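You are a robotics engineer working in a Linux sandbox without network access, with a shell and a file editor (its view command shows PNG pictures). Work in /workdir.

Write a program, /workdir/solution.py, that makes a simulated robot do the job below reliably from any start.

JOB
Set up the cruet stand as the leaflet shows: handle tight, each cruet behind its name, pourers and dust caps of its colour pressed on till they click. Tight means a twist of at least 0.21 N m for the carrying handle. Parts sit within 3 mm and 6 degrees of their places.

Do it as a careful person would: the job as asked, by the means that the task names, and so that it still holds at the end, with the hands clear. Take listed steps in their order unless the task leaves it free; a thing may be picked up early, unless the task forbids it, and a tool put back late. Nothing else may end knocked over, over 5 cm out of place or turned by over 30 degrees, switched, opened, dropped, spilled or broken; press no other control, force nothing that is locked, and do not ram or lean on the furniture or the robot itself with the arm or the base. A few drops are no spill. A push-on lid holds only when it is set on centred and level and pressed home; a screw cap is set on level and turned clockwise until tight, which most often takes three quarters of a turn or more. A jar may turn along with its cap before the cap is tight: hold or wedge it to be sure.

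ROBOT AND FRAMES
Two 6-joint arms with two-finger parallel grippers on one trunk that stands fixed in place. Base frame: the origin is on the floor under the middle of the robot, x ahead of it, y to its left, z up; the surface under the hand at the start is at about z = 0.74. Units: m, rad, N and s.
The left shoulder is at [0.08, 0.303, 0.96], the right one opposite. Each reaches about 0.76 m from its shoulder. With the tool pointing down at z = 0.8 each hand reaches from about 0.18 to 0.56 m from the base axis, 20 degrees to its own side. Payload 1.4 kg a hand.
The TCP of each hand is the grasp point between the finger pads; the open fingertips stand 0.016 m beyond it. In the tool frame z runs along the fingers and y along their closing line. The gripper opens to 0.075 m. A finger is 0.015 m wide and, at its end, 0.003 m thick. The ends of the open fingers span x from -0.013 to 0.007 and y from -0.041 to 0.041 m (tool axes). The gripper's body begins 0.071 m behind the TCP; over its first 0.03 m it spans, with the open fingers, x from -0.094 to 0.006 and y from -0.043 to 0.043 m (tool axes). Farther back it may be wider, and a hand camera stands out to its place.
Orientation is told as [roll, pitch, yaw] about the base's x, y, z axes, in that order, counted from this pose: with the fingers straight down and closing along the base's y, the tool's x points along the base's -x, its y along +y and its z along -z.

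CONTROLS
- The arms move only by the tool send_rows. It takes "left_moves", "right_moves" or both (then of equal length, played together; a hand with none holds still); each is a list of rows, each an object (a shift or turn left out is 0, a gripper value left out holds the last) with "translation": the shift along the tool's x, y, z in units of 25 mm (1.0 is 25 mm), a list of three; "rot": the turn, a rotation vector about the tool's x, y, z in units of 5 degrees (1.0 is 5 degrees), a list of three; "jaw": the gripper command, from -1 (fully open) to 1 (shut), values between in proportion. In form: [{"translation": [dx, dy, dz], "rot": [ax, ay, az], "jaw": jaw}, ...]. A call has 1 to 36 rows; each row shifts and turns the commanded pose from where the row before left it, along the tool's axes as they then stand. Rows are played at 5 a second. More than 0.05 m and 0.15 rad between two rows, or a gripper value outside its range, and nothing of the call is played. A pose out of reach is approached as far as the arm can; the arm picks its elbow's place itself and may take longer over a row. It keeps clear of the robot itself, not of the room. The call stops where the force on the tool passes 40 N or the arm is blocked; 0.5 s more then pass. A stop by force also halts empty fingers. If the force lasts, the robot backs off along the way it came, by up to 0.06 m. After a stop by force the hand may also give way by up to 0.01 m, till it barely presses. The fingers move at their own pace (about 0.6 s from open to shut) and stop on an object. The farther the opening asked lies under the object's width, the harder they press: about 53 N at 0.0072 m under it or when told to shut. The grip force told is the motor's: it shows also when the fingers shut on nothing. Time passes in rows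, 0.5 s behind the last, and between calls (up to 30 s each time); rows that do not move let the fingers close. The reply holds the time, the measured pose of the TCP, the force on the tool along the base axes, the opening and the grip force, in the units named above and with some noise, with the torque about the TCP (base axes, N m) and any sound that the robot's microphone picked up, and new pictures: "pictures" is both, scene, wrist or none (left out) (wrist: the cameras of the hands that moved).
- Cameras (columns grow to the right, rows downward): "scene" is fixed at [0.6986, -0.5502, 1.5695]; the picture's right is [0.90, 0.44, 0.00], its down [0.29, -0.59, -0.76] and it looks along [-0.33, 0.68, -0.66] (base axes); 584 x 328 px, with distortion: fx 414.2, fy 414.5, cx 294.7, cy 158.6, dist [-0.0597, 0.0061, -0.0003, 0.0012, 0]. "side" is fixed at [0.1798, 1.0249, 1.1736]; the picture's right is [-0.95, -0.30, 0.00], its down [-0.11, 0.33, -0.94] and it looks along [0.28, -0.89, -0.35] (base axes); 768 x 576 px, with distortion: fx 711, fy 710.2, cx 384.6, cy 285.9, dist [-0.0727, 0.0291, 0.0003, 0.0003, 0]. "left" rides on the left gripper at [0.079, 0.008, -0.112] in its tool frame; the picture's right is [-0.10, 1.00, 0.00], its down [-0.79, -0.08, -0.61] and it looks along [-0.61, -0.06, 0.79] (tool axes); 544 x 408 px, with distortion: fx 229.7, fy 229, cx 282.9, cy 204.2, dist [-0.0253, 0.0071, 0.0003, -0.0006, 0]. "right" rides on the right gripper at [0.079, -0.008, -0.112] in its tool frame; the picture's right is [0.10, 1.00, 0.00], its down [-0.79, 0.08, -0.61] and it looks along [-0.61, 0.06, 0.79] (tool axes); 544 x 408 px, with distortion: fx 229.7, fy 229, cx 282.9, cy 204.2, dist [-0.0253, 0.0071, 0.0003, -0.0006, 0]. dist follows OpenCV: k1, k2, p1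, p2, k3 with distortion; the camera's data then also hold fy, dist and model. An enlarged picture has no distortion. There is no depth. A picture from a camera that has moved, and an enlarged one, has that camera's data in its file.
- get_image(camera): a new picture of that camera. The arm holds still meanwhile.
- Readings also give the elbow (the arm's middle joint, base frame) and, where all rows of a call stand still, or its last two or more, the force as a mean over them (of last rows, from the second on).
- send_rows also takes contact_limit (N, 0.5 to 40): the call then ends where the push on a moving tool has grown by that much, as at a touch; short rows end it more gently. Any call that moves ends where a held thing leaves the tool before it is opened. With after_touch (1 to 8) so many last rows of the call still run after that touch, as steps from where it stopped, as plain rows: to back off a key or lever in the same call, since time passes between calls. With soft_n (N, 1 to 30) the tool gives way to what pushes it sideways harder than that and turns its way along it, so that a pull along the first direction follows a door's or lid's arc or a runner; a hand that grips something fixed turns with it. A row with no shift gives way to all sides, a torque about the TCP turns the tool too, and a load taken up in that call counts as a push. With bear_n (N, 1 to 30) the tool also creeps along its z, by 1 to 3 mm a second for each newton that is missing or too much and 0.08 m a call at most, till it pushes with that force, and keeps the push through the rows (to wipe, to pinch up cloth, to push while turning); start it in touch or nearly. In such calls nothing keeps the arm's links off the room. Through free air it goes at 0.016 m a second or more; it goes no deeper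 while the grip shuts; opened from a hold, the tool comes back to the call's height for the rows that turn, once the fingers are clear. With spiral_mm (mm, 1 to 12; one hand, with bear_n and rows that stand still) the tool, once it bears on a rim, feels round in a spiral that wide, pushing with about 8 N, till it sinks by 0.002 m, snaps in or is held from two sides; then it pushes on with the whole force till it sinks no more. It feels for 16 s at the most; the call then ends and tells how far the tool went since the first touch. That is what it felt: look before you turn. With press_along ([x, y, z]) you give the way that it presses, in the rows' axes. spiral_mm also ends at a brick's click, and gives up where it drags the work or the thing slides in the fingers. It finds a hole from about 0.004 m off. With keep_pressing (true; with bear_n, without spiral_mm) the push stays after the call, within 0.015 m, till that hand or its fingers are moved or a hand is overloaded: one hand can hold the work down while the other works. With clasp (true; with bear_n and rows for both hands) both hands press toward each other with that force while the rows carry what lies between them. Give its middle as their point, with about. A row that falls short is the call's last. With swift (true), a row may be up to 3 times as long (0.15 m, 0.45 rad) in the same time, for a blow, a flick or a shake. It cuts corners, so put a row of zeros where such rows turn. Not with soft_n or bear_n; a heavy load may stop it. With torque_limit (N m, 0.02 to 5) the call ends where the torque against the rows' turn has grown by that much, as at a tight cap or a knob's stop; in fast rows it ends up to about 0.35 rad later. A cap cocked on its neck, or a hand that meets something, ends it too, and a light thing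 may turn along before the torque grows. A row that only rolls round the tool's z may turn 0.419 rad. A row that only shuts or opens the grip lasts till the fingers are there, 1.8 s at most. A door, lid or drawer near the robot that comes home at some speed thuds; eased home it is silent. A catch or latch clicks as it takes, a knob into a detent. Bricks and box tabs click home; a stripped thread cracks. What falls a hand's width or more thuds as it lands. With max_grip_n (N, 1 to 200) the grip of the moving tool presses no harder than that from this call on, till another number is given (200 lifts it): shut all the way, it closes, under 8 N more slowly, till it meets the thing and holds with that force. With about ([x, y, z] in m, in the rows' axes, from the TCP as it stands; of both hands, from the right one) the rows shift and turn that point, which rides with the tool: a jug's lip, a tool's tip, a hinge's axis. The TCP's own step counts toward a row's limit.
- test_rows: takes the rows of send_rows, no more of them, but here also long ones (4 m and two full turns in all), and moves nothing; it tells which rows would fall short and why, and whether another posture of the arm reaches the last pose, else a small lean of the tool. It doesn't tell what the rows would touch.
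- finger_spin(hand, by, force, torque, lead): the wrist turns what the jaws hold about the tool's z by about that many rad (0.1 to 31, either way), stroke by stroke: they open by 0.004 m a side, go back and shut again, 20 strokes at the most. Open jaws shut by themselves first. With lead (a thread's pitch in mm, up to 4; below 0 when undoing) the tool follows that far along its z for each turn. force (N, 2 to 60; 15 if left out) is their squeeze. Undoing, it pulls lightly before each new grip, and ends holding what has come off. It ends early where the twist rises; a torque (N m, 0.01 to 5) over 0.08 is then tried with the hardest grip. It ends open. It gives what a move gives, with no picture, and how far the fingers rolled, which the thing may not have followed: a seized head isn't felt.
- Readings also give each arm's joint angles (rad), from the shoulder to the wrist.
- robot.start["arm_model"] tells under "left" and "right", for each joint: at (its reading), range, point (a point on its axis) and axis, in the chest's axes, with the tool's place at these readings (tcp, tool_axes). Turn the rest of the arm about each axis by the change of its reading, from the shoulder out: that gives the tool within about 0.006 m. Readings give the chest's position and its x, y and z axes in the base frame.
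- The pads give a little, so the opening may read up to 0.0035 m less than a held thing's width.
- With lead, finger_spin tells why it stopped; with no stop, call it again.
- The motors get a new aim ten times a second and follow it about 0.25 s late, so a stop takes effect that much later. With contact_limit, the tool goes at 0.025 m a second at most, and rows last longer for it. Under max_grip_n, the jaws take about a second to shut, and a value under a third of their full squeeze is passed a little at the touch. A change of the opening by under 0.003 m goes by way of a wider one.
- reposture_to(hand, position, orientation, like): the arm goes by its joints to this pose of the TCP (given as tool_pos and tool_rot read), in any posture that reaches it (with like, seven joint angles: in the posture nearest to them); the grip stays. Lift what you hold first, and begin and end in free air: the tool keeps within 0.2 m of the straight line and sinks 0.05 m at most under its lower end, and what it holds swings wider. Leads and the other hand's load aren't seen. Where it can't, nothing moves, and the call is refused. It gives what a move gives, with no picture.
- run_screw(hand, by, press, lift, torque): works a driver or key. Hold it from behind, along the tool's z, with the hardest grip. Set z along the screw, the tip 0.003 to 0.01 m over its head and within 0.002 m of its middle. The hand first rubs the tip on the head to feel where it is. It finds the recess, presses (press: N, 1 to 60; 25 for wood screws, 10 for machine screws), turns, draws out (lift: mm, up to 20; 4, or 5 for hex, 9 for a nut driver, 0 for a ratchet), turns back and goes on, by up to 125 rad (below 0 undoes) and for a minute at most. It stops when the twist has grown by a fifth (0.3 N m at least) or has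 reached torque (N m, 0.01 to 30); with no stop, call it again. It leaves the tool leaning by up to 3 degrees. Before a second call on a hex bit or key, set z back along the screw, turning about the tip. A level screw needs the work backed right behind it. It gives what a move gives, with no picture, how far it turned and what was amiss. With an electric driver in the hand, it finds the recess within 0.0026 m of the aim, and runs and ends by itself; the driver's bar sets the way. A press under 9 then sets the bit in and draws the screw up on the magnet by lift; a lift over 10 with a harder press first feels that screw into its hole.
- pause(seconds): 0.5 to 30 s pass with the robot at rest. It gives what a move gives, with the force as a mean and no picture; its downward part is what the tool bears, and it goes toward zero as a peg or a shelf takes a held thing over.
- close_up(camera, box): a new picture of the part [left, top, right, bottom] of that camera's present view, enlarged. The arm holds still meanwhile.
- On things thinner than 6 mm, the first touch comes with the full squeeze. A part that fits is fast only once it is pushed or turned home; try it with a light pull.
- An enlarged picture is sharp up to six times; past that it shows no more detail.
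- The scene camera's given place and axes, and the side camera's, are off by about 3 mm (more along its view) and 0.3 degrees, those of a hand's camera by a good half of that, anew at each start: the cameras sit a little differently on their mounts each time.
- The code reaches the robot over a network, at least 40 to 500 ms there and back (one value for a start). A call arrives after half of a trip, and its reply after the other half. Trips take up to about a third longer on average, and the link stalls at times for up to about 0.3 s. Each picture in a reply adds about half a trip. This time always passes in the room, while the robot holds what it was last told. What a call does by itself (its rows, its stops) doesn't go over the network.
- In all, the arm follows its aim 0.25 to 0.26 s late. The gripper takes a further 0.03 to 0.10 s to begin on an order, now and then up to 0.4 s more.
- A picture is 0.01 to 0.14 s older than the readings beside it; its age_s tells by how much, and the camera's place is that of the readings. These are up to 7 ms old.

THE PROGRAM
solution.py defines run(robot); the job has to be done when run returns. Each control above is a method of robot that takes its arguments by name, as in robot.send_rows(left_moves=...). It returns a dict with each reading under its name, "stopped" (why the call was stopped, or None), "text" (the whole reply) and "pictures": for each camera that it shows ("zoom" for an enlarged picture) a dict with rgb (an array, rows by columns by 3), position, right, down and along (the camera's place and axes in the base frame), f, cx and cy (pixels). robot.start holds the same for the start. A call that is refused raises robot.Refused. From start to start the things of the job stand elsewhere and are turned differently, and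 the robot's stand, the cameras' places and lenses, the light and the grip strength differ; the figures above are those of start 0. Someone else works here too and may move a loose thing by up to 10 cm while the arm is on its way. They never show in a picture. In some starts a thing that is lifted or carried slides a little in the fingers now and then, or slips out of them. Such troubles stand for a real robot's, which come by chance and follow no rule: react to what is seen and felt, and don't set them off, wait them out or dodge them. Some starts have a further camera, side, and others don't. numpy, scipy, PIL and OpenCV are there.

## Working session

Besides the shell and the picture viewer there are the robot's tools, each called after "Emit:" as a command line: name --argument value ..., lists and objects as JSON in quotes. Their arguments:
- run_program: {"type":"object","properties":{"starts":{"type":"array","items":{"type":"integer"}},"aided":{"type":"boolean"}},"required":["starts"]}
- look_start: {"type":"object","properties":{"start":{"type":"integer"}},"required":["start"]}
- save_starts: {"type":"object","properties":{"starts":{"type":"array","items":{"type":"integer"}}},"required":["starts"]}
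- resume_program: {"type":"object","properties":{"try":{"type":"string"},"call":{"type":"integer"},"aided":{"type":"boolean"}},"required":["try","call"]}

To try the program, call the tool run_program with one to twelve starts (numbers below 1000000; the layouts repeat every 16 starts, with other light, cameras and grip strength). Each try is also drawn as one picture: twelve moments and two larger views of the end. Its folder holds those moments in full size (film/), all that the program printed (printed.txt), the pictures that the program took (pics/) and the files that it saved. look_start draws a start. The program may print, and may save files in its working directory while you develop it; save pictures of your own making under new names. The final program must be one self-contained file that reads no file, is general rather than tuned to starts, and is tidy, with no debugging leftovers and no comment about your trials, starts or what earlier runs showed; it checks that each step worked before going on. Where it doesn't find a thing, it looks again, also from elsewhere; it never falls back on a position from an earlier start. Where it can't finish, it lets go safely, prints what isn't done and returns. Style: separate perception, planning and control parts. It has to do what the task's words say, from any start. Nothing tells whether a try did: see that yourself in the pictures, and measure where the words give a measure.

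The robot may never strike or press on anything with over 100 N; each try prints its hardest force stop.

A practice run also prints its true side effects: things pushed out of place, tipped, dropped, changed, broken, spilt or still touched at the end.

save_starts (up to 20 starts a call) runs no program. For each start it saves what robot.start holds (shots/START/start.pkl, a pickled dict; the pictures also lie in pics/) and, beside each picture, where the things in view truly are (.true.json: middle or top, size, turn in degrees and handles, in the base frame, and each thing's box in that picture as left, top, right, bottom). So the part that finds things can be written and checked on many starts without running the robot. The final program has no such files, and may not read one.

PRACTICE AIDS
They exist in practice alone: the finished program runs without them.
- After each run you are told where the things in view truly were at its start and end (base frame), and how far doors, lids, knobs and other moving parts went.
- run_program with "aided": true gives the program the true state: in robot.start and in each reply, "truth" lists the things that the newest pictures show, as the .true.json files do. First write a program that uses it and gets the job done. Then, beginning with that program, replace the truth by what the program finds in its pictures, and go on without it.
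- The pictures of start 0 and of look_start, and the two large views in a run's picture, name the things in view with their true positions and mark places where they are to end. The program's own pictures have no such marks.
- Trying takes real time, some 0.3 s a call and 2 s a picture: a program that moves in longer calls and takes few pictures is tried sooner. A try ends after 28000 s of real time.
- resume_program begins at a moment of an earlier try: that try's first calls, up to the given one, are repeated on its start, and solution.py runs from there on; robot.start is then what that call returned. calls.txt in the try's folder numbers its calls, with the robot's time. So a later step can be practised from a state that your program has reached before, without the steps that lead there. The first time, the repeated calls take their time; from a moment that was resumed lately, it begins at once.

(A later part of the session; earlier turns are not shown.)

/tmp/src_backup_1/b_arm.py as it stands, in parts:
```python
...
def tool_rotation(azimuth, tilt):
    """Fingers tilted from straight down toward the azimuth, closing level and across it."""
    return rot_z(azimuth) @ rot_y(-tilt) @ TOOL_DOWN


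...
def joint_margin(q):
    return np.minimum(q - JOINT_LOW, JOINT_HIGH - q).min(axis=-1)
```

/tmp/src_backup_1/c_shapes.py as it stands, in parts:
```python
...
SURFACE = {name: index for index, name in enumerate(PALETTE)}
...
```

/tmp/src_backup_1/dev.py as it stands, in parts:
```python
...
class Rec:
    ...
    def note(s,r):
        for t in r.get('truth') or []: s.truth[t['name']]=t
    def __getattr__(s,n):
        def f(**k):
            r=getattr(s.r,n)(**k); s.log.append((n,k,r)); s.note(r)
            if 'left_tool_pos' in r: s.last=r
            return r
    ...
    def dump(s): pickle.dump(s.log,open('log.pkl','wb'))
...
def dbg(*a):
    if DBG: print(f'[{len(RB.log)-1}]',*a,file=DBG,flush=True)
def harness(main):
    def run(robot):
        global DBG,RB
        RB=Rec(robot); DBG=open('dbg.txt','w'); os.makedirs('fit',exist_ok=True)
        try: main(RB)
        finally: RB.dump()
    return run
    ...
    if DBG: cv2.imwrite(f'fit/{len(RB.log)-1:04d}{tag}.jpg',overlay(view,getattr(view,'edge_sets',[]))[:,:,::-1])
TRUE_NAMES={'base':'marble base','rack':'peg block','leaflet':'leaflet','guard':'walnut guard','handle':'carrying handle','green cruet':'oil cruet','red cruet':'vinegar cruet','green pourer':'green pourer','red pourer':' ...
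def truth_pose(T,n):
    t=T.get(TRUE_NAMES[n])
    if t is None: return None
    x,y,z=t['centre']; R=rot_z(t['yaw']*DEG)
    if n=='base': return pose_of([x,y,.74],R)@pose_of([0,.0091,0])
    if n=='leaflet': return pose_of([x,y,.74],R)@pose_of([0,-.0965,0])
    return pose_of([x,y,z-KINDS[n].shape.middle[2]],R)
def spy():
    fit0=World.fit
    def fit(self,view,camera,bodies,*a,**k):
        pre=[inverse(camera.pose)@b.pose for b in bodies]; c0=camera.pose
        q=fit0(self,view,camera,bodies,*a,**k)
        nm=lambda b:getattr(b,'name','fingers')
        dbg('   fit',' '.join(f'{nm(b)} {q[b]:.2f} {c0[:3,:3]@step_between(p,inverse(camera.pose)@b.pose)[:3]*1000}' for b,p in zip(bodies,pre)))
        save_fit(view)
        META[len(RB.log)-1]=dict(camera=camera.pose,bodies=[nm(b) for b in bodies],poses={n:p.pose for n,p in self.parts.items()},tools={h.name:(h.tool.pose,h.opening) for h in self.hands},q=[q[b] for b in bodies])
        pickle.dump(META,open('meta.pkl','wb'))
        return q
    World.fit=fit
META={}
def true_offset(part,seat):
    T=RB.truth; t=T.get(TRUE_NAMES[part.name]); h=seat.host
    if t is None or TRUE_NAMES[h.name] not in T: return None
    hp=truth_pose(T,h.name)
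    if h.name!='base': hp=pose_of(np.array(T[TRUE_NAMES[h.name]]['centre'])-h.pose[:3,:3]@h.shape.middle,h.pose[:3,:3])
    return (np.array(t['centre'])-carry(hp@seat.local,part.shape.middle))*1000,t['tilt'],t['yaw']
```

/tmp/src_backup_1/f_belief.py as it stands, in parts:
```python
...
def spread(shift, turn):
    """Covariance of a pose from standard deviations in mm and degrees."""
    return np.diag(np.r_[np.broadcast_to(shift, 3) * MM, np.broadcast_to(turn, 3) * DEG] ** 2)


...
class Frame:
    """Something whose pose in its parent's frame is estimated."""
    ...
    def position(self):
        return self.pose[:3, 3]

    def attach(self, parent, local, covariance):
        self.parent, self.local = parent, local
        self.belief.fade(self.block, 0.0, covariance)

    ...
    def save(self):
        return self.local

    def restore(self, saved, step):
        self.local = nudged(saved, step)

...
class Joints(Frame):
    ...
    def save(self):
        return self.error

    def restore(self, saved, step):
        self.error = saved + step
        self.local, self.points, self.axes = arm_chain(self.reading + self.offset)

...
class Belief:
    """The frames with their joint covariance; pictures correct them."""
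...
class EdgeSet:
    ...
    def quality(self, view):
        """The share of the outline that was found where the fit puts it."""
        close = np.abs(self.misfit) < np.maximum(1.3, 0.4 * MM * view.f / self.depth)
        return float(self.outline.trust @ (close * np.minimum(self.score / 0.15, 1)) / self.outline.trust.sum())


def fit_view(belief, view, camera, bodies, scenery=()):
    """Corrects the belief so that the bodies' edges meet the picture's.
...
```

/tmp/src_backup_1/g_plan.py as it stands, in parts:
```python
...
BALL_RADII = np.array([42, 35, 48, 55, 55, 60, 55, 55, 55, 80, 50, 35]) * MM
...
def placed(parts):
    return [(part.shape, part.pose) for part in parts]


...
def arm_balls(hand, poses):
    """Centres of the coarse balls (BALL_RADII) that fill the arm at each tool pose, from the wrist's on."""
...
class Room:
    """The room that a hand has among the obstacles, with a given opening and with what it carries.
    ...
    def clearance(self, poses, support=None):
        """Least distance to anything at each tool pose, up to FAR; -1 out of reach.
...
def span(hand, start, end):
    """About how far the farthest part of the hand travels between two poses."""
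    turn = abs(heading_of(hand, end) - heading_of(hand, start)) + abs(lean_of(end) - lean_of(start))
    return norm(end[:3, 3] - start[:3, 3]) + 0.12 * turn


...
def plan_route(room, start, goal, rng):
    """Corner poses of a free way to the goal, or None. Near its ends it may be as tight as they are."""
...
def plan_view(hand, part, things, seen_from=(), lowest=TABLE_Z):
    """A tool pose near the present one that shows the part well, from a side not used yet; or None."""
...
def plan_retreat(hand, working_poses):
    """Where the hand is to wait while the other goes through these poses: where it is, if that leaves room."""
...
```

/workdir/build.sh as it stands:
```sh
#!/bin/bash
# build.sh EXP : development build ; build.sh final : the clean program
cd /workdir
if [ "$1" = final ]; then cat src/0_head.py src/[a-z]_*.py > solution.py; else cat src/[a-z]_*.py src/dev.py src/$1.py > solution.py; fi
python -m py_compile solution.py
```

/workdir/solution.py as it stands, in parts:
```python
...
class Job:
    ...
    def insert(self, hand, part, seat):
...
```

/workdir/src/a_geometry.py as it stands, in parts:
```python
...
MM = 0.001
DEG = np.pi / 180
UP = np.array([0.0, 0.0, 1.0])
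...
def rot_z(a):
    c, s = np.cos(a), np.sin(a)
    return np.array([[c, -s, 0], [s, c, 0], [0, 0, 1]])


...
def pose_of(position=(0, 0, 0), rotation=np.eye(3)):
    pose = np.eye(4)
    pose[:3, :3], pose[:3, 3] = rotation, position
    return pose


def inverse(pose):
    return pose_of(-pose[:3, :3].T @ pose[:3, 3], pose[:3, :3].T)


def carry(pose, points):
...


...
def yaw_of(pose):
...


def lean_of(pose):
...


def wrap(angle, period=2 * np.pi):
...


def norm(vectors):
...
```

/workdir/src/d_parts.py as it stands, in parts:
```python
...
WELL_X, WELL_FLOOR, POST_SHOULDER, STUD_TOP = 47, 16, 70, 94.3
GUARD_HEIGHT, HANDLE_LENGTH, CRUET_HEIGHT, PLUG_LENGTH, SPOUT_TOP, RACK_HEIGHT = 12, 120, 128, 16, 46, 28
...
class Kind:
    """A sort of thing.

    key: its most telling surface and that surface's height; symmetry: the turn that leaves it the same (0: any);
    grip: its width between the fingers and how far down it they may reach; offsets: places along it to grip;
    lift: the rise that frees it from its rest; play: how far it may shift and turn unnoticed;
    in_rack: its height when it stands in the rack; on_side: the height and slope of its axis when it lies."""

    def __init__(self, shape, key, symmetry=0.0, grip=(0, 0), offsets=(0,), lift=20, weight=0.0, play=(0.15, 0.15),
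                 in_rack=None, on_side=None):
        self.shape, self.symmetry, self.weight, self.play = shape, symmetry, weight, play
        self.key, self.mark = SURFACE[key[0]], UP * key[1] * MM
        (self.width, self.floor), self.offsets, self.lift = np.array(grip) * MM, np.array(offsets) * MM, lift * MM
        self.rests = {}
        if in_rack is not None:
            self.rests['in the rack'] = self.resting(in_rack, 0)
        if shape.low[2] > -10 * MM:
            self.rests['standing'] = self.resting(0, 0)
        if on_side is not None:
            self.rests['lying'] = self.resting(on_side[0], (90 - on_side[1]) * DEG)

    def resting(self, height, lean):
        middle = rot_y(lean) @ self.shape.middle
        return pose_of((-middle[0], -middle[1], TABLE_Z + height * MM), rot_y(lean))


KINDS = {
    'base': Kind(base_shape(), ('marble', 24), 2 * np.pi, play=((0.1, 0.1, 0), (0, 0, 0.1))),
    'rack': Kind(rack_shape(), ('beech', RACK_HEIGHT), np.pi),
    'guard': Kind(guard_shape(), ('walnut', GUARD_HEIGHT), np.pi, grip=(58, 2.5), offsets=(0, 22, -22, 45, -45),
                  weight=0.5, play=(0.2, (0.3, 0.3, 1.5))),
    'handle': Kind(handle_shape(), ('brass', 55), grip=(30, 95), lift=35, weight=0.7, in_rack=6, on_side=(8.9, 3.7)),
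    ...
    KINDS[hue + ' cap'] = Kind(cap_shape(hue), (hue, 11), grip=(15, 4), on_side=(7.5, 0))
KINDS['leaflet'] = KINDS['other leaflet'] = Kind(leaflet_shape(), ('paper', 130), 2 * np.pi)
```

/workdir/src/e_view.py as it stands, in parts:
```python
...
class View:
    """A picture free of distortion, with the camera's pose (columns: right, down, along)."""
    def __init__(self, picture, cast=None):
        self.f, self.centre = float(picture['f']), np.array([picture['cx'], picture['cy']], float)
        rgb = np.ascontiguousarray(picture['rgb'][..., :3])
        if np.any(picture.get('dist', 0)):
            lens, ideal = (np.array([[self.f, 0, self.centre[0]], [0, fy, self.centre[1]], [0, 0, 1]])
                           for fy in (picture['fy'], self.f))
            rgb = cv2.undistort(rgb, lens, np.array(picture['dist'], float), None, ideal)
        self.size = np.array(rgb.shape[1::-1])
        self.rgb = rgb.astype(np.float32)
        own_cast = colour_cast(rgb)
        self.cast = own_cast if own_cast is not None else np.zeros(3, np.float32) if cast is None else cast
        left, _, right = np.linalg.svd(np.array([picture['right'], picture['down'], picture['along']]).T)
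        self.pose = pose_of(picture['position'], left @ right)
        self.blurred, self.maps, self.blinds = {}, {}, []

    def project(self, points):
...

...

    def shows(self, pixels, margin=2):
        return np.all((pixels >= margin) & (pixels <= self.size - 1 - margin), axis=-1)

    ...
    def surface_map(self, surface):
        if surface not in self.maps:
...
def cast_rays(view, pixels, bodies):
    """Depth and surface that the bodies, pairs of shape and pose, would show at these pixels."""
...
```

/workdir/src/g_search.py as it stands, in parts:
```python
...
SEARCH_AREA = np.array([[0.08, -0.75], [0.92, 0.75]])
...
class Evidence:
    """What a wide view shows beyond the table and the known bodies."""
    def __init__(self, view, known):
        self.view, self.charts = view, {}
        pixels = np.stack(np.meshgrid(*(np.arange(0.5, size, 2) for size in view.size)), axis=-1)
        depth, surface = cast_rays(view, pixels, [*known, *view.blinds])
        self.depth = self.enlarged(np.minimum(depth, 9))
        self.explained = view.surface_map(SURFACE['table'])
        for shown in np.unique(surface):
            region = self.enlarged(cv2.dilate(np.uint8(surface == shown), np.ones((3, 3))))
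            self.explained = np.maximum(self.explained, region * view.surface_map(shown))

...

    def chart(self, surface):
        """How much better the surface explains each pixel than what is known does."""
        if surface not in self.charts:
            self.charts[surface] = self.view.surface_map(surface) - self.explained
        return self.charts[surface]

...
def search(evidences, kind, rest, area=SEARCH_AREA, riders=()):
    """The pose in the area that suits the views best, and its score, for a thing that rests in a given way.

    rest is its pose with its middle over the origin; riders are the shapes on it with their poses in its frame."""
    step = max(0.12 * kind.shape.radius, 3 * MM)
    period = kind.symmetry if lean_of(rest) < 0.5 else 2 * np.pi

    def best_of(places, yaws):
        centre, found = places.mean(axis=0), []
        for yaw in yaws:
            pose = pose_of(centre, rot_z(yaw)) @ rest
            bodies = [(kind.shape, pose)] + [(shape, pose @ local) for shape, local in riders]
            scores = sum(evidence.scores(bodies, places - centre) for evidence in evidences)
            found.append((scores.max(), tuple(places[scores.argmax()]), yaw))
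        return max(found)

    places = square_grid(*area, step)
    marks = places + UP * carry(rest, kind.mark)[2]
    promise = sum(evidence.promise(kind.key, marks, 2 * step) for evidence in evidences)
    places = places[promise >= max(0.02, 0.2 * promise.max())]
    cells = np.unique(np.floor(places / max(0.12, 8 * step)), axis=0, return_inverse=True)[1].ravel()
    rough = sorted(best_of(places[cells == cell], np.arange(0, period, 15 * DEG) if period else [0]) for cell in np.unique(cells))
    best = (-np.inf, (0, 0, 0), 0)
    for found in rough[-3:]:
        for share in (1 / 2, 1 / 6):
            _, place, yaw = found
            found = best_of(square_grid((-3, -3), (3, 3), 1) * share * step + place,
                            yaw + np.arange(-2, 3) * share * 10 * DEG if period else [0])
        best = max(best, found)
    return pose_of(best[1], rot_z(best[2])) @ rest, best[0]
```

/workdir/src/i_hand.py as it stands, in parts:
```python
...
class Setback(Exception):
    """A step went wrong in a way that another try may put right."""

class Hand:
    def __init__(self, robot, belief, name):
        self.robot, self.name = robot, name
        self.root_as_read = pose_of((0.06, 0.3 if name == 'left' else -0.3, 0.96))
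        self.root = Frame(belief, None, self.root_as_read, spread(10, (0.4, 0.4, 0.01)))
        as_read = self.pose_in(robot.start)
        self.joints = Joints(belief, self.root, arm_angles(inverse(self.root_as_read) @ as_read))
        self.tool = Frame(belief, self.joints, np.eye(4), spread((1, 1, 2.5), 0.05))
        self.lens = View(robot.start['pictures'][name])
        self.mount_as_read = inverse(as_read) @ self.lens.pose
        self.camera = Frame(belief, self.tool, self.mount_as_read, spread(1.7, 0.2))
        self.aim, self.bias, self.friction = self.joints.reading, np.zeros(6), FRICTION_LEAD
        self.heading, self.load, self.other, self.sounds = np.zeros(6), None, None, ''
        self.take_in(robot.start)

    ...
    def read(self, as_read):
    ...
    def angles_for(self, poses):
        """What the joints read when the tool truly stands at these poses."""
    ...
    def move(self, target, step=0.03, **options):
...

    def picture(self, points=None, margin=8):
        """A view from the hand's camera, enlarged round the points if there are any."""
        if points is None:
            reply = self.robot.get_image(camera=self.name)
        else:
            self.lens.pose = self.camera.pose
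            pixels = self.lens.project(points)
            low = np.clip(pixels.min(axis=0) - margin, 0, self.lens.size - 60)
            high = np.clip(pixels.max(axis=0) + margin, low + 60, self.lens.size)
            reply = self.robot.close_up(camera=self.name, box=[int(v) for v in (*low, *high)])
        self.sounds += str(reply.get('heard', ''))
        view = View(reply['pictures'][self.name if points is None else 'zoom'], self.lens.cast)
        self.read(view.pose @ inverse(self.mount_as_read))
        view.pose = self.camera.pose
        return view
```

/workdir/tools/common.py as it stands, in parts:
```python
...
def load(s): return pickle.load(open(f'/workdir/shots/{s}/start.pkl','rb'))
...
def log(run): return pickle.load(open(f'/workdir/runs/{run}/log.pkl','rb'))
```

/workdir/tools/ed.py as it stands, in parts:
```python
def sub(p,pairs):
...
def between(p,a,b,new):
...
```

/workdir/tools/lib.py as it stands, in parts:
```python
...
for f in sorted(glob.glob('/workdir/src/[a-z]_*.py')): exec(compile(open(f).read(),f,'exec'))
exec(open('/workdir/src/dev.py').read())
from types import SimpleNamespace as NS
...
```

```bash
cd /workdir && python - <<'E'
import sys; sys.path.insert(0,'tools')
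from ed import *
sub('src/e_view.py',[("self.blurred, self.maps, self.blinds = {}, {}, []","self.blurred, self.maps, self.blind = {}, {}, np.inf"),
("""    def shows(self, pixels, margin=2):""","""    def coarse_pixels(self, step):
        return np.stack(np.meshgrid(*(np.arange((step - 1) / 2, size, step) for size in self.size)), axis=-1)

    def enlarged(self, image):
        return cv2.resize(image.astype(np.float32), tuple(self.size), interpolation=cv2.INTER_NEAREST)

    def shows(self, pixels, margin=2):""")])
between('src/g_search.py',"        pixels = np.stack(np.meshgrid(*(np.arange(0.5","    def chart",'''        depth, surface = cast_rays(view, view.coarse_pixels(2), known)
        self.depth = np.minimum(view.enlarged(depth), view.blind)
        self.explained = view.surface_map(SURFACE['table'])
        for shown in np.unique(surface):
            region = view.enlarged(cv2.dilate(np.uint8(surface == shown), np.ones((3, 3))))
            self.explained = np.maximum(self.explained, region * view.surface_map(shown))

''')
sub('src/g_search.py',[("np.arange(0, period, 15 * DEG) if period else [0]) for cell in np.unique(cells))","yaws) for cell in np.unique(cells))"),
("""    period = kind.symmetry if lean_of(rest) < 0.5 else 2 * np.pi
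""","""    first, last = kind.facing if lean_of(rest) < 0.5 else (0, 2 * np.pi)
    yaws = np.arange(first, last + 1e-6, 15 * DEG)
"""),("share * 10 * DEG if period else [0])","share * 10 * DEG if len(yaws) > 1 else yaws)")])
sub('src/d_parts.py',[("                 in_rack=None, on_side=None):","                 facing=None, in_rack=None, on_side=None):"),
("        self.key, self.mark = SURFACE[key[0]], UP * key[1] * MM","        self.key, self.mark, self.facing = SURFACE[key[0]], UP * key[1] * MM, facing or (0, symmetry)"),
("('paper', 130), 2 * np.pi)","('paper', 130), 2 * np.pi, facing=(-165 * DEG, -15 * DEG))"),
("    in_rack: its height","    facing: the range of its yaw; in_rack: its height")])
between('src/i_hand.py',"    def picture(",None,'''    def take_in_picture(self, reply, view):
        self.sounds += str(reply.get('heard', ''))
        self.read(view.pose @ inverse(self.mount_as_read))
''')
sub('src/i_hand.py',[("class Hand:\n    def __init__(self, robot, belief, name):\n        self.robot, self.name = robot, name\n",'''class Eye:
    """A fixed camera."""

    def __init__(self, robot, belief, name):
        self.robot, self.name, self.lens = robot, name, View(robot.start['pictures'][name])
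        self.camera = Frame(belief, None, self.lens.pose, spread(3.5, 0.3))

    def picture(self, points=None, margin=8):
        """A new view, enlarged round the points if there are any."""
        if points is None:
            reply = self.robot.get_image(camera=self.name)
        else:
            self.lens.pose = self.camera.pose
            pixels = self.lens.project(points)
            low = np.clip(pixels.min(axis=0) - margin, 0, self.lens.size - 60)
            high = np.clip(pixels.max(axis=0) + margin, low + 60, self.lens.size)
            reply = self.robot.close_up(camera=self.name, box=[int(v) for v in (*low, *high)])
        view = View(reply['pictures'][self.name if points is None else 'zoom'], self.lens.cast)
        self.take_in_picture(reply, view)
        view.pose = self.camera.pose
        return view

    def take_in_picture(self, reply, view):
        pass


class Hand(Eye):
    """An arm with its gripper and its camera."""

    def __init__(self, robot, belief, name):
        super().__init__(robot, belief, name)
'''),("        self.lens = View(robot.start['pictures'][name])\n        self.mount","        self.mount"),
("self.camera = Frame(belief, self.tool, self.mount_as_read, spread(1.7, 0.2))","self.camera.attach(self.tool, self.mount_as_read, spread(1.7, 0.2))")])
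E
cat > src/j_world.py <<'E'


# ======================================================================================
# Perception: what is known of the table
# ======================================================================================

ORDER = ['guard', 'handle', 'green cruet', 'red cruet', 'green pourer', 'red pourer', 'green cap', 'red cap']
HANDLE_SEAT, THREAD_START, CAP_SEAT = 82, 87, 32
GOOD_FIT = 0.4
ON_TABLE = spread((4, 4, 0.1), (0.1, 0.1, 3))


class Part(Frame):
    """A thing on the table. It is lost until a picture has shown it; fast: clicked on or screwed tight."""

    def __init__(self, belief, name):
        self.name, self.kind, self.lost, self.fast = name, KINDS[name], True, False
        super().__init__(belief, None, np.eye(4), ON_TABLE, self.kind.shape)

    def rides_on(self, frame):
        return self.parent is frame or isinstance(self.parent, Part) and self.parent.rides_on(frame)


class Seat:
    """A part's place on its host (mm); depth: the way down from where the two first meet."""

    def __init__(self, host, x, z, depth, best_tilt, screwed=False, clicks=False):
        self.host, self.local, self.depth = host, pose_of(np.array([x, 0, z]) * MM), depth * MM
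        self.best_tilt, self.screwed, self.clicks = best_tilt, screwed, clicks
        self.tip = UP * -PLUG_LENGTH * MM if 'cruet' in host.name else np.zeros(3)

    @property
    def pose(self):
        return self.host.pose @ self.local

    @property
    def mouth(self):
        return carry(self.pose, self.tip + UP * self.depth)


class World:
    def __init__(self, robot):
        self.belief = Belief()
        self.parts = {name: Part(self.belief, name) for name in KINDS}
        self.fixed_eyes = [Eye(robot, self.belief, name) for name in ('scene', 'side') if name in robot.start['pictures']]
        self.hands = [Hand(robot, self.belief, name) for name in ('left', 'right')]
        self.hands[0].other, self.hands[1].other = self.hands[::-1]

    def others(self, *parts):
        return [other for other in self.parts.values() if other not in parts and not other.lost]

    def seat_of(self, name):
        base, (colour, *_, sort) = self.parts['base'], name.split() * 2
        if sort == 'guard':
            return Seat(base, 0, POST_SHOULDER, STUD_TOP - POST_SHOULDER, 0.2)
        if sort == 'handle':
            return Seat(base, 0, THREAD_START, STUD_TOP - THREAD_START, 0.1, screwed=True)
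        if sort == 'cruet':
            x = -WELL_X if colour == 'green' else WELL_X
            return Seat(base, x, WELL_FLOOR, POST_SHOULDER + GUARD_HEIGHT - WELL_FLOOR, 0.4)
        if sort == 'pourer':
            return Seat(self.parts[colour + ' cruet'], 0, CRUET_HEIGHT, PLUG_LENGTH, 0.3, clicks=True)
        return Seat(self.parts[colour + ' pourer'], 0, CAP_SEAT, SPOUT_TOP - CAP_SEAT, 0.3, clicks=True)

    def fit(self, view, camera, bodies):
        """Fits the bodies in a view, leaving out those that don't fit; gives each one's quality."""
        scenery = [*self.others(), *(hand.tool for hand in self.hands)]
        qualities = dict.fromkeys(bodies, 0.0)
        while bodies:
            saved = self.belief.save()
            found = fit_view(self.belief, view, camera, bodies, scenery)
            qualities.update(found)
            if min(found.values(), default=1) >= GOOD_FIT:
                break
            self.belief.restore(saved)
            bodies = [body for body in found if found[body] > min(found.values())]
        view.pose = camera.pose
        return qualities

    def look(self, eye, bodies, points=None):
        """Fits the bodies in an enlarged picture of these points, or of the first body."""
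        if points is None:
            points = carry(bodies[0].pose, bodies[0].shape.skin)
        middle = points.mean(axis=0)
        doubt = np.sqrt(np.trace(self.belief.doubt(bodies[0], eye.camera, middle)))
        view = eye.picture(points, 6 + 1.5 * doubt * eye.lens.f / norm(middle - eye.camera.position))
        return self.fit(view, eye.camera, bodies)

    def wide_view(self, eye):
        """A whole picture, with the depth at which the arms block it."""
        view = eye.picture()
        blind = cast_rays(view, view.coarse_pixels(4), [(hand.tool.shape, hand.tool.pose) for hand in self.hands])[0]
        for hand in self.hands:
            balls = arm_balls(hand, hand.tool.pose[None])[0]
            for ball, radius, depth in zip(balls, BALL_RADII, carry(inverse(view.pose), balls)[:, 2]):
                if hand is not eye and depth > radius:
                    covered = norm(view.coarse_pixels(4) - view.project(ball)) < view.f * radius / depth
                    blind[covered] = np.minimum(blind[covered], depth)
        view.blind = view.enlarged(cv2.erode(blind, np.ones((3, 3))))
        return view

    def evidence_on(self, part, views):
        """The views' evidence for a part among all else that is known, and what rides on the part."""
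        riders = [other for other in self.others() if other.rides_on(part)]
        known = placed(self.others(part, *riders))
        return [Evidence(view, known) for view in views], [(rider.shape, inverse(part.pose) @ rider.pose) for rider in riders]

    def find(self, part, views, covariance=ON_TABLE):
        """Searches the views for a loose part; tells whether it is there."""
        evidences, riders = self.evidence_on(part, views)
        rack = self.parts['rack']
        for way, rest in part.kind.rests.items():
            if way == 'in the rack' and rack.lost:
                continue
            area = rack.position[:2] + [[-0.08], [0.08]] if way == 'in the rack' else SEARCH_AREA
            pose, score = search(evidences, part.kind, rest, area, riders)
            part.score = score
            if score > 0.36:
                part.attach(None, pose, covariance)
                part.lost = False
                return True
        return False
E
cat > src/k_job.py <<'E'


# ======================================================================================
# The job, step by step
# ======================================================================================

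# Places high over the near edge of the table to look from: reach, turn toward the middle, tilt.
STATIONS = [(0.24, 0.3, 0.25), (0.3, 0.7, 0.0), (0.3, -0.2, 0.4), (0.2, 0.0, 0.0)]


class Job:
    def __init__(self, world):
        self.world, self.rng = world, np.random.default_rng(0)

    def travel(self, hand, goal):
        if goal is None:
            raise Setback('no place for the %s hand to go' % hand.name)
        room = Room(hand, self.world.others(hand.load), hand.opening, hand.load, [hand.other.tool.pose])
        route = plan_route(room, hand.tool.pose, goal, self.rng)
        if route is None:
            raise Setback('no free way for the %s hand' % hand.name)
        for corner in route:
            hand.move(corner)

    def make_way(self, hand, working_poses):
        goal = plan_retreat(hand, working_poses)
        if span(hand, hand.tool.pose, goal) > 0.01:
            self.travel(hand, goal)

    def go_to_station(self, hand, station):
        reach, inward, tilt = station
        azimuth = -np.sign(hand.root.position[1]) * inward
        self.travel(hand, pose_of(hand.root.position + rot_z(azimuth) @ (reach, 0, 0.06), tool_rotation(azimuth, tilt)))

    def find_base(self):
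        """Finds the base in whichever camera shows it best; gives the views that it was measured in."""
        world, base = self.world, self.world.parts['base']
        rest = base.kind.rests['standing']
        for station in STATIONS:
            for hand in world.hands:
                self.go_to_station(hand, station)
            views = {eye: world.wide_view(eye) for eye in world.fixed_eyes + world.hands}
            found = {eye: search([Evidence(view, [])], base.kind, rest) for eye, view in views.items()}
            for eye in sorted(found, key=lambda eye: -found[eye][1]):
                if found[eye][1] > 0.36 and base.lost:
                    base.attach(None, found[eye][0], spread((30, 30, 0.1), (0.05, 0.05, 5)))
                    base.lost = world.fit(views[eye], eye.camera, [base])[base] < GOOD_FIT
            if not base.lost:
                break
        else:
            raise Setback('the base is nowhere to be seen')
        measured = {}
        for eye, view in views.items():
            if found[eye][1] > 0.3 and world.look(eye, [base])[base] >= GOOD_FIT or eye in world.fixed_eyes:
                measured[view] = inverse(base.pose) @ eye.camera.pose
        return measured

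    def survey(self):
        """Finds everything on the table, and meanwhile learns from the base how each arm truly stands."""
        world, base = self.world, self.world.parts['base']
        for hand in world.hands:
            world.look(hand, [hand.tool], carry(hand.tool.pose, [[0, y, z] for y in (-0.05, 0.05) for z in (-0.03, 0.02)]))
        measured = self.find_base()

        def views():
            for view, on_base in measured.items():
                view.pose = base.pose @ on_base
            return list(measured)

        for name in ('leaflet', 'other leaflet'):
            world.find(world.parts[name], views())
        self.first_views = views()
        for hand in world.hands:
            eyes = [hand.camera.position]
            self.make_way(hand.other, [pose_of(base.position + UP * 0.22, tool_rotation(0, 0))])
            for _ in range(2):
                self.travel(hand, plan_view(hand, base, world.others(), eyes, lowest=0.94))
                eyes.append(hand.camera.position)
                if world.look(hand, [base])[base] >= GOOD_FIT:
                    measured[world.wide_view(hand)] = inverse(base.pose) @ hand.camera.pose
        for name in ['leaflet', 'other leaflet', 'rack', *ORDER]:
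            world.find(world.parts[name], views())
        self.all_views = views()
E
python - <<'E'
import sys; sys.path.insert(0,'/workdir/tools')
from ed import *
sub('src/dev.py',[("r=getattr(s.r,n)(**k); s.log.append((n,k,r)); s.note(r)","t0=time.time(); r=getattr(s.r,n)(**k); r['real']=(t0,time.time()); s.log.append((n,k,r)); s.note(r)"),
("poses={n:p.pose for n,p in self.parts.items()}","poses={n:p.pose for n,p in self.parts.items() if not p.lost}"),
("    World.fit=fit\n","""    World.fit=fit
    find0=World.find
    def find(self,part,views,*a,**k):
        t0=time.time(); ok=find0(self,part,views,*a,**k); tp=truth_pose(RB.truth,part.name)
        dbg('   find',part.name,ok,len(views),'score %.2f'%getattr(part,'score',0),part.position,'err',None if tp is None else (part.position-tp[:3,3])*1000,None if tp is None else round(wrap(yaw_of(part.pose)-yaw_of(tp),part.kind.symmetry or 1e-9)/DEG,1),'%.1fs'%(time.time()-t0))
        return ok
    World.find=find
def pack(v): return dict(rgb=v.rgb.astype(np.uint8),pose=v.pose,f=v.f,centre=v.centre,cast=v.cast,blind=np.float16(np.minimum(v.blind,9)))
"""),("'leaflet':'leaflet',","'leaflet':'leaflet','other leaflet':'leaflet',")])
E
cat > src/exp6.py <<'E'
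def main(rb):
    spy(); W=World(rb); J=Job(W)
    J.survey()
    pickle.dump(dict(first=len(J.first_views),views=[pack(v) for v in J.all_views],truth=rb.truth,base=W.parts['base'].pose),open('survey.pkl','wb'))
    dbg('base err',(W.parts['base'].position-truth_pose(rb.truth,'base')[:3,3])*1000)
run=harness(main)
E
./build.sh exp6; cat > tools/st.py <<'E'
from lib import *
class Fake:
    Refused=Exception
    def __init__(s,n): s.start=load(n)
W=World(Fake(0))
for h in W.hands[:1]:
    for reach,inward,tilt in STATIONS:
        az=-inward; p=pose_of(h.root.position+rot_z(az)@(reach,0,.06),tool_rotation(az,tilt))
        print(np.round(h.angles_for(p),2),joint_margin(h.angles_for(p)),Room(h,[],.075,other_at=[h.other.tool.pose]).clearance(p[None]))
E
cd tools; python st.py
```

```text
[-0.3  -0.17  1.81  1.25 -0.   -0.  ] 0.28155547568809847 [0.03]
[-0.7   0.29  1.33  1.52 -0.   -0.  ] 0.01568174750261564 [-1.]
[ 0.2  -0.09  1.76  1.07 -0.    0.  ] 0.46436461799681084 [0.03]
[ 0.   -0.1   1.76  1.48 -0.    0.  ] 0.05604172633568916 [0.03]
```

```bash
cd /workdir && sed -i 's/(0.3, 0.7, 0.0)/(0.3, 0.7, 0.15)/; s/(0.2, 0.0, 0.0)\]/(0.2, 0.0, 0.1)]/' src/k_job.py && ./build.sh exp6
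```

```text
(no output)
```

Emit:
run_program --starts '[16,17,19,20,21,27,30,31]' --aided true

```text
start 16: the program ran to its end; ended at 44 s after 25 calls; force stops 0; side effects: none; picture: runs/010_start16/film.png
truly, at the start (base frame, m): marble base middle [0.461, 0.498, 0.787], turned 145.0 degrees; walnut guard middle [0.45, 0.211, 0.746], turned -122.0 degrees; oil cruet middle [0.56, 0.168, 0.804], turned -105.0 degrees; vinegar cruet middle [0.463, 0.348, 0.804], turned -157.0 degrees; carrying handle middle [0.502, -0.039, 0.806], turned -124.0 degrees; green pourer middle [0.535, 0.011, 0.783], turned -124.0 degrees; green dust cap middle [0.381, -0.004, 0.751], turned -64.0 degrees; red pourer middle [0.568, 0.06, 0.783], turned -124.0 degrees; red dust cap middle [0.301, -0.086, 0.751], turned -112.0 degrees; peg block middle [0.534, 0.01, 0.754], turned -124.0 degrees
truly, at the end (base frame, m): marble base middle [0.461, 0.498, 0.787], turned 145.0 degrees; walnut guard middle [0.45, 0.211, 0.746], turned -122.0 degrees; oil cruet middle [0.56, 0.168, 0.804], turned -105.0 degrees; vinegar cruet middle [0.463, 0.348, 0.804], turned -157.0 degrees; carrying handle middle [0.502, -0.039, 0.806], turned -124.0 degrees; green pourer middle [0.535, 0.011, 0.783], turned -124.0 degrees; green dust cap middle [0.381, -0.004, 0.751], turned -64.0 degrees; red pourer middle [0.568, 0.06, 0.783], turned -124.0 degrees; red dust cap middle [0.301, -0.086, 0.751], turned -112.0 degrees; peg block middle [0.534, 0.01, 0.754], turned -124.0 degrees; leaflet middle [0.721, 0.112, 0.873], turned -90.0 degrees
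solution.py:555: RuntimeWarning: overflow encountered in cast
  return cv2.resize(image.astype(np.float32), tuple(self.size), interpolation=cv2.INTER_NEAREST)

start 17: the program ran to its end; ended at 46 s after 25 calls; force stops 0; side effects: none; picture: runs/010_start17/film.png
truly, at the start (base frame, m): marble base middle [0.399, 0.166, 0.787], turned 47.0 degrees; walnut guard middle [0.376, -0.017, 0.746], turned -168.0 degrees; oil cruet middle [0.557, 0.09, 0.804], turned -79.0 degrees; vinegar cruet middle [0.569, 0.206, 0.804], turned -50.0 degrees; carrying handle middle [0.507, -0.267, 0.806], turned -115.0 degrees; green pourer middle [0.533, -0.212, 0.783], turned -115.0 degrees; green dust cap middle [0.42, -0.142, 0.751], turned -15.0 degrees; red pourer middle [0.557, -0.16, 0.783], turned -115.0 degrees; red dust cap middle [0.386, -0.222, 0.751], turned -103.0 degrees; long dark slat middle [0.325, -0.548, 0.749], turned -90.0 degrees; green name slat middle [0.38, -0.548, 0.749], turned -90.0 degrees; long dark slat middle [0.435, -0.548, 0.749], turned -90.0 degrees; long dark slat middle [0.49, -0.548, 0.749], turned -90.0 degrees; long pale slat middle [0.545, -0.548, 0.749], turned -90.0 degrees; floor board middle [0.325, -0.773, 0.747], turned -90.0 degrees; floor board middle [0.387, -0.773, 0.747], turned -90.0 degrees
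truly, at the end (base frame, m): marble base middle [0.399, 0.166, 0.787], turned 47.0 degrees; walnut guard middle [0.376, -0.017, 0.746], turned -168.0 degrees; oil cruet middle [0.557, 0.09, 0.804], turned -79.0 degrees; vinegar cruet middle [0.569, 0.206, 0.804], turned -50.0 degrees; carrying handle middle [0.507, -0.267, 0.806], turned -115.0 degrees; green pourer middle [0.533, -0.212, 0.783], turned -115.0 degrees; green dust cap middle [0.42, -0.142, 0.751], turned -15.0 degrees; red pourer middle [0.557, -0.16, 0.783], turned -115.0 degrees; red dust cap middle [0.386, -0.222, 0.751], turned -103.0 degrees; peg block middle [0.532, -0.214, 0.754], turned -115.0 degrees; leaflet middle [0.716, -0.019, 0.873], turned -89.0 degrees
solution.py:555: RuntimeWarning: overflow encountered in cast
  return cv2.resize(image.astype(np.float32), tuple(self.size), interpolation=cv2.INTER_NEAREST)

start 19: the program ran to its end; ended at 42 s after 25 calls; force stops 0; side effects: none; picture: runs/010_start19/film.png
truly, at the start (base frame, m): marble base middle [0.492, 0.035, 0.787], turned 84.0 degrees; walnut guard middle [0.367, 0.075, 0.746], turned 75.0 degrees; oil cruet middle [0.658, 0.215, 0.804], turned 160.0 degrees; vinegar cruet middle [0.567, 0.243, 0.804], turned -116.0 degrees; carrying handle middle [0.529, -0.28, 0.806], turned -101.0 degrees; green pourer middle [0.54, -0.221, 0.783], turned -101.0 degrees; green dust cap middle [0.432, -0.083, 0.751], turned -87.0 degrees; red pourer middle [0.55, -0.164, 0.783], turned -101.0 degrees; red dust cap middle [0.345, -0.215, 0.751], turned -130.0 degrees; peg block middle [0.539, -0.223, 0.754], turned -101.0 degrees; leaflet middle [0.717, -0.096, 0.873], turned -92.0 degrees;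 long dark slat middle [0.325, -0.548, 0.749], turned -90.0 degrees; green name slat middle [0.38, -0.548, 0.749], turned -90.0 degrees; long dark slat middle [0.435, -0.548, 0.749], turned -90.0 degrees; long dark slat middle [0.49, -0.548, 0.749], turned -90.0 degrees
truly, at the end (base frame, m): marble base middle [0.492, 0.035, 0.787], turned 84.0 degrees; walnut guard middle [0.367, 0.075, 0.746], turned 75.0 degrees; oil cruet middle [0.658, 0.215, 0.804], turned 160.0 degrees; vinegar cruet middle [0.567, 0.243, 0.804], turned -116.0 degrees; carrying handle middle [0.529, -0.28, 0.806], turned -101.0 degrees; green pourer middle [0.54, -0.221, 0.783], turned -101.0 degrees; green dust cap middle [0.432, -0.083, 0.751], turned -87.0 degrees; red pourer middle [0.55, -0.164, 0.783], turned -101.0 degrees; red dust cap middle [0.345, -0.215, 0.751], turned -130.0 degrees; peg block middle [0.539, -0.223, 0.754], turned -101.0 degrees; leaflet middle [0.717, -0.096, 0.873], turned -92.0 degrees
solution.py:555: RuntimeWarning: overflow encountered in cast
  return cv2.resize(image.astype(np.float32), tuple(self.size), interpolation=cv2.INTER_NEAREST)

start 20: the program ran to its end; ended at 51 s after 25 calls; force stops 0; side effects: none; picture: runs/010_start20/film.png
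truly, at the start (base frame, m): marble base middle [0.269, 0.062, 0.787], turned 169.0 degrees; walnut guard middle [0.238, -0.159, 0.746], turned 65.0 degrees; oil cruet middle [0.436, 0.039, 0.804], turned -7.0 degrees; vinegar cruet middle [0.43, 0.157, 0.804], turned -85.0 degrees; carrying handle middle [0.42, -0.293, 0.806], turned -109.0 degrees; green pourer middle [0.439, -0.236, 0.783], turned -109.0 degrees; green dust cap middle [0.338, -0.06, 0.751], turned -118.0 degrees; red pourer middle [0.458, -0.181, 0.783], turned -109.0 degrees; red dust cap middle [0.329, -0.225, 0.751], turned -121.0 degrees; peg block middle [0.438, -0.238, 0.754], turned -109.0 degrees; leaflet middle [0.611, 0.14, 0.873], turned -87.0 degrees; long dark slat middle [0.335, -0.548, 0.749], turned -90.0 degrees; long dark slat middle [0.39, -0.548, 0.749], turned -90.0 degrees; green name slat middle [0.28, -0.548, 0.749], turned -90.0 degrees; long pale slat middle [0.445, -0.548, 0.749], turned -90.0 degrees; long dark slat middle [0.225, -0.548, 0.749], turned -90.0 degrees
truly, at the end (base frame, m): marble base middle [0.269, 0.062, 0.787], turned 169.0 degrees; walnut guard middle [0.238, -0.159, 0.746], turned 65.0 degrees; oil cruet middle [0.436, 0.039, 0.804], turned -7.0 degrees; vinegar cruet middle [0.43, 0.157, 0.804], turned -85.0 degrees; carrying handle middle [0.42, -0.293, 0.806], turned -109.0 degrees; green pourer middle [0.439, -0.236, 0.783], turned -109.0 degrees; green dust cap middle [0.338, -0.06, 0.751], turned -118.0 degrees; red pourer middle [0.458, -0.181, 0.783], turned -109.0 degrees; red dust cap middle [0.329, -0.225, 0.751], turned -121.0 degrees; peg block middle [0.438, -0.238, 0.754], turned -109.0 degrees; leaflet middle [0.611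, 0.14, 0.873], turned -87.0 degrees
solution.py:555: RuntimeWarning: overflow encountered in cast
  return cv2.resize(image.astype(np.float32), tuple(self.size), interpolation=cv2.INTER_NEAREST)

start 21: the program ran to its end; ended at 54 s after 26 calls; force stops 0; side effects: none; picture: runs/010_start21/film.png
truly, at the start (base frame, m): marble base middle [0.406, -0.073, 0.787], turned 91.0 degrees; walnut guard middle [0.42, 0.242, 0.746], turned -66.0 degrees; oil cruet middle [0.544, 0.213, 0.804], turned 168.0 degrees; vinegar cruet middle [0.538, 0.334, 0.804], turned 160.0 degrees; carrying handle middle [0.579, -0.288, 0.806], turned -80.0 degrees; green pourer middle [0.569, -0.229, 0.783], turned -80.0 degrees; green dust cap middle [0.482, -0.156, 0.751], turned 79.0 degrees; red pourer middle [0.559, -0.172, 0.783], turned -80.0 degrees; red dust cap middle [0.547, -0.078, 0.751], turned 128.0 degrees; peg block middle [0.569, -0.231, 0.754], turned -80.0 degrees; long dark slat middle [0.375, -0.548, 0.749], turned -90.0 degrees; green name slat middle [0.43, -0.548, 0.749], turned -90.0 degrees; long dark slat middle [0.485, -0.548, 0.749], turned -90.0 degrees
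truly, at the end (base frame, m): marble base middle [0.406, -0.073, 0.787], turned 91.0 degrees; walnut guard middle [0.42, 0.242, 0.746], turned -66.0 degrees; oil cruet middle [0.544, 0.213, 0.804], turned 168.0 degrees; vinegar cruet middle [0.538, 0.334, 0.804], turned 160.0 degrees; carrying handle middle [0.579, -0.288, 0.806], turned -80.0 degrees; green pourer middle [0.569, -0.229, 0.783], turned -80.0 degrees; green dust cap middle [0.482, -0.156, 0.751], turned 79.0 degrees; red pourer middle [0.559, -0.172, 0.783], turned -80.0 degrees; red dust cap middle [0.547, -0.078, 0.751], turned 128.0 degrees; peg block middle [0.569, -0.231, 0.754], turned -80.0 degrees; leaflet middle [0.761, 0.097, 0.873], turned -86.0 degrees; green name slat middle [0.43, -0.548, 0.749], turned -90.0 degrees; long dark slat middle [0.485, -0.548, 0.749], turned -90.0 degrees; long dark slat middle [0.375, -0.548, 0.749], turned -90.0 degrees
solution.py:555: RuntimeWarning: overflow encountered in cast
  return cv2.resize(image.astype(np.float32), tuple(self.size), interpolation=cv2.INTER_NEAREST)

start 27: the program ran to its end; ended at 44 s after 24 calls; force stops 0; side effects: none; picture: runs/010_start27/film.png
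truly, at the start (base frame, m): marble base middle [0.468, 0.048, 0.787], turned 91.0 degrees; walnut guard middle [0.285, 0.141, 0.746], turned -67.0 degrees; oil cruet middle [0.377, 0.278, 0.804], turned -112.0 degrees; vinegar cruet middle [0.305, 0.415, 0.804], turned -133.0 degrees; carrying handle middle [0.454, -0.244, 0.806], turned -86.0 degrees; green pourer middle [0.449, -0.185, 0.783], turned -86.0 degrees; green dust cap middle [0.305, -0.069, 0.751], turned -125.0 degrees; red pourer middle [0.445, -0.127, 0.783], turned -86.0 degrees; red dust cap middle [0.369, -0.024, 0.751], turned -139.0 degrees; peg block middle [0.449, -0.187, 0.754], turned -86.0 degrees; leaflet middle [0.662, -0.018, 0.873], turned -93.0 degrees
truly, at the end (base frame, m): marble base middle [0.468, 0.048, 0.787], turned 91.0 degrees; walnut guard middle [0.285, 0.141, 0.746], turned -67.0 degrees; oil cruet middle [0.377, 0.278, 0.804], turned -112.0 degrees; vinegar cruet middle [0.305, 0.415, 0.804], turned -133.0 degrees; carrying handle middle [0.454, -0.244, 0.806], turned -86.0 degrees; green pourer middle [0.449, -0.185, 0.783], turned -86.0 degrees; green dust cap middle [0.305, -0.069, 0.751], turned -125.0 degrees; red pourer middle [0.445, -0.127, 0.783], turned -86.0 degrees; red dust cap middle [0.369, -0.024, 0.751], turned -139.0 degrees; leaflet middle [0.662, -0.018, 0.873], turned -93.0 degrees; peg block middle [0.449, -0.187, 0.754], turned -86.0 degrees
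solution.py:555: RuntimeWarning: overflow encountered in cast
  return cv2.resize(image.astype(np.float32), tuple(self.size), interpolation=cv2.INTER_NEAREST)

start 30: the program ran to its end; ended at 45 s after 24 calls; force stops 0; side effects: none; picture: runs/010_start30/film.png
truly, at the start (base frame, m): marble base middle [0.54, 0.034, 0.787], turned 92.0 degrees; walnut guard middle [0.322, -0.115, 0.746], turned -135.0 degrees; oil cruet middle [0.706, 0.101, 0.804], turned -152.0 degrees; vinegar cruet middle [0.748, 0.227, 0.804], turned -21.0 degrees; carrying handle middle [0.392, -0.248, 0.806], turned -132.0 degrees; green pourer middle [0.432, -0.204, 0.783], turned -132.0 degrees; green dust cap middle [0.359, 0.006, 0.751], turned -119.0 degrees; red pourer middle [0.471, -0.16, 0.783], turned -132.0 degrees; red dust cap middle [0.408, -0.131, 0.751], turned -121.0 degrees; long pale slat middle [0.21, -0.49, 0.749], turned -135.0 degrees; long dark slat middle [0.249, -0.529, 0.749], turned -135.0 degrees; leaflet middle [0.331, -0.643, 0.873], turned -135.0 degrees; long dark slat middle [0.171, -0.451, 0.749], turned -135.0 degrees; long dark slat middle [0.132, -0.412, 0.749], turned -135.0 degrees; green name slat middle [0.093, -0.373, 0.749], turned -135.0 degrees; long dark slat middle [0.054, -0.334, 0.749], turned -135.0 degrees
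truly, at the end (base frame, m): marble base middle [0.54, 0.034, 0.787], turned 92.0 degrees; walnut guard middle [0.322, -0.115, 0.746], turned -135.0 degrees; oil cruet middle [0.706, 0.101, 0.804], turned -152.0 degrees; vinegar cruet middle [0.748, 0.227, 0.804], turned -21.0 degrees; carrying handle middle [0.392, -0.248, 0.806], turned -132.0 degrees; green pourer middle [0.432, -0.204, 0.783], turned -132.0 degrees; green dust cap middle [0.359, 0.006, 0.751], turned -119.0 degrees; red pourer middle [0.471, -0.16, 0.783], turned -132.0 degrees; red dust cap middle [0.408, -0.131, 0.751], turned -121.0 degrees; peg block middle [0.431, -0.205, 0.754], turned -132.0 degrees; leaflet middle [0.712, -0.241, 0.873], turned -133.0 degrees
solution.py:555: RuntimeWarning: overflow encountered in cast
  return cv2.resize(image.astype(np.float32), tuple(self.size), interpolation=cv2.INTER_NEAREST)

start 31: the program ran to its end; ended at 49 s after 24 calls; force stops 0; side effects: none; picture: runs/010_start31/film.png
truly, at the start (base frame, m): marble base middle [0.512, 0.073, 0.787], turned 159.0 degrees; walnut guard middle [0.349, 0.009, 0.746], turned -91.0 degrees; oil cruet middle [0.512, 0.241, 0.804], turned -61.0 degrees; vinegar cruet middle [0.504, 0.312, 0.804], turned -94.0 degrees; carrying handle middle [0.539, -0.241, 0.806], turned -110.0 degrees; green pourer middle [0.559, -0.184, 0.783], turned -110.0 degrees; green dust cap middle [0.56, -0.029, 0.751], turned -128.0 degrees; red pourer middle [0.578, -0.129, 0.783], turned -110.0 degrees; red dust cap middle [0.472, -0.192, 0.751], turned -118.0 degrees; long dark slat middle [0.375, -0.498, 0.749], turned -90.0 degrees; green name slat middle [0.43, -0.498, 0.749], turned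 -90.0 degrees; long dark slat middle [0.485, -0.498, 0.749], turned -90.0 degrees; floor board middle [0.375, -0.723, 0.747], turned -90.0 degrees; long dark slat middle [0.54, -0.498, 0.749], turned -90.0 degrees; floor board middle [0.437, -0.723, 0.747], turned -90.0 degrees; long pale slat middle [0.595, -0.498, 0.749], turned -90.0 degrees
truly, at the end (base frame, m): marble base middle [0.512, 0.073, 0.787], turned 159.0 degrees; walnut guard middle [0.349, 0.009, 0.746], turned -91.0 degrees; oil cruet middle [0.512, 0.241, 0.804], turned -61.0 degrees; vinegar cruet middle [0.504, 0.312, 0.804], turned -94.0 degrees; carrying handle middle [0.539, -0.241, 0.806], turned -110.0 degrees; green pourer middle [0.559, -0.184, 0.783], turned -110.0 degrees; green dust cap middle [0.56, -0.029, 0.751], turned -128.0 degrees; red pourer middle [0.578, -0.129, 0.783], turned -110.0 degrees; red dust cap middle [0.472, -0.192, 0.751], turned -118.0 degrees; peg block middle [0.558, -0.186, 0.754], turned -110.0 degrees; leaflet middle [0.764, 0.019, 0.873], turned -88.0 degrees; long dark slat middle [0.54, -0.498, 0.749], turned -90.0 degrees; long dark slat middle [0.485, -0.498, 0.749], turned -90.0 degrees; long pale slat middle [0.595, -0.498, 0.749], turned -90.0 degrees; green name slat middle [0.43, -0.498, 0.749], turned -90.0 degrees; long dark slat middle [0.65, -0.498, 0.749], turned -90.0 degrees
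solution.py:555: RuntimeWarning: overflow encountered in cast
  return cv2.resize(image.astype(np.float32), tuple(self.size), interpolation=cv2.INTER_NEAREST)
```

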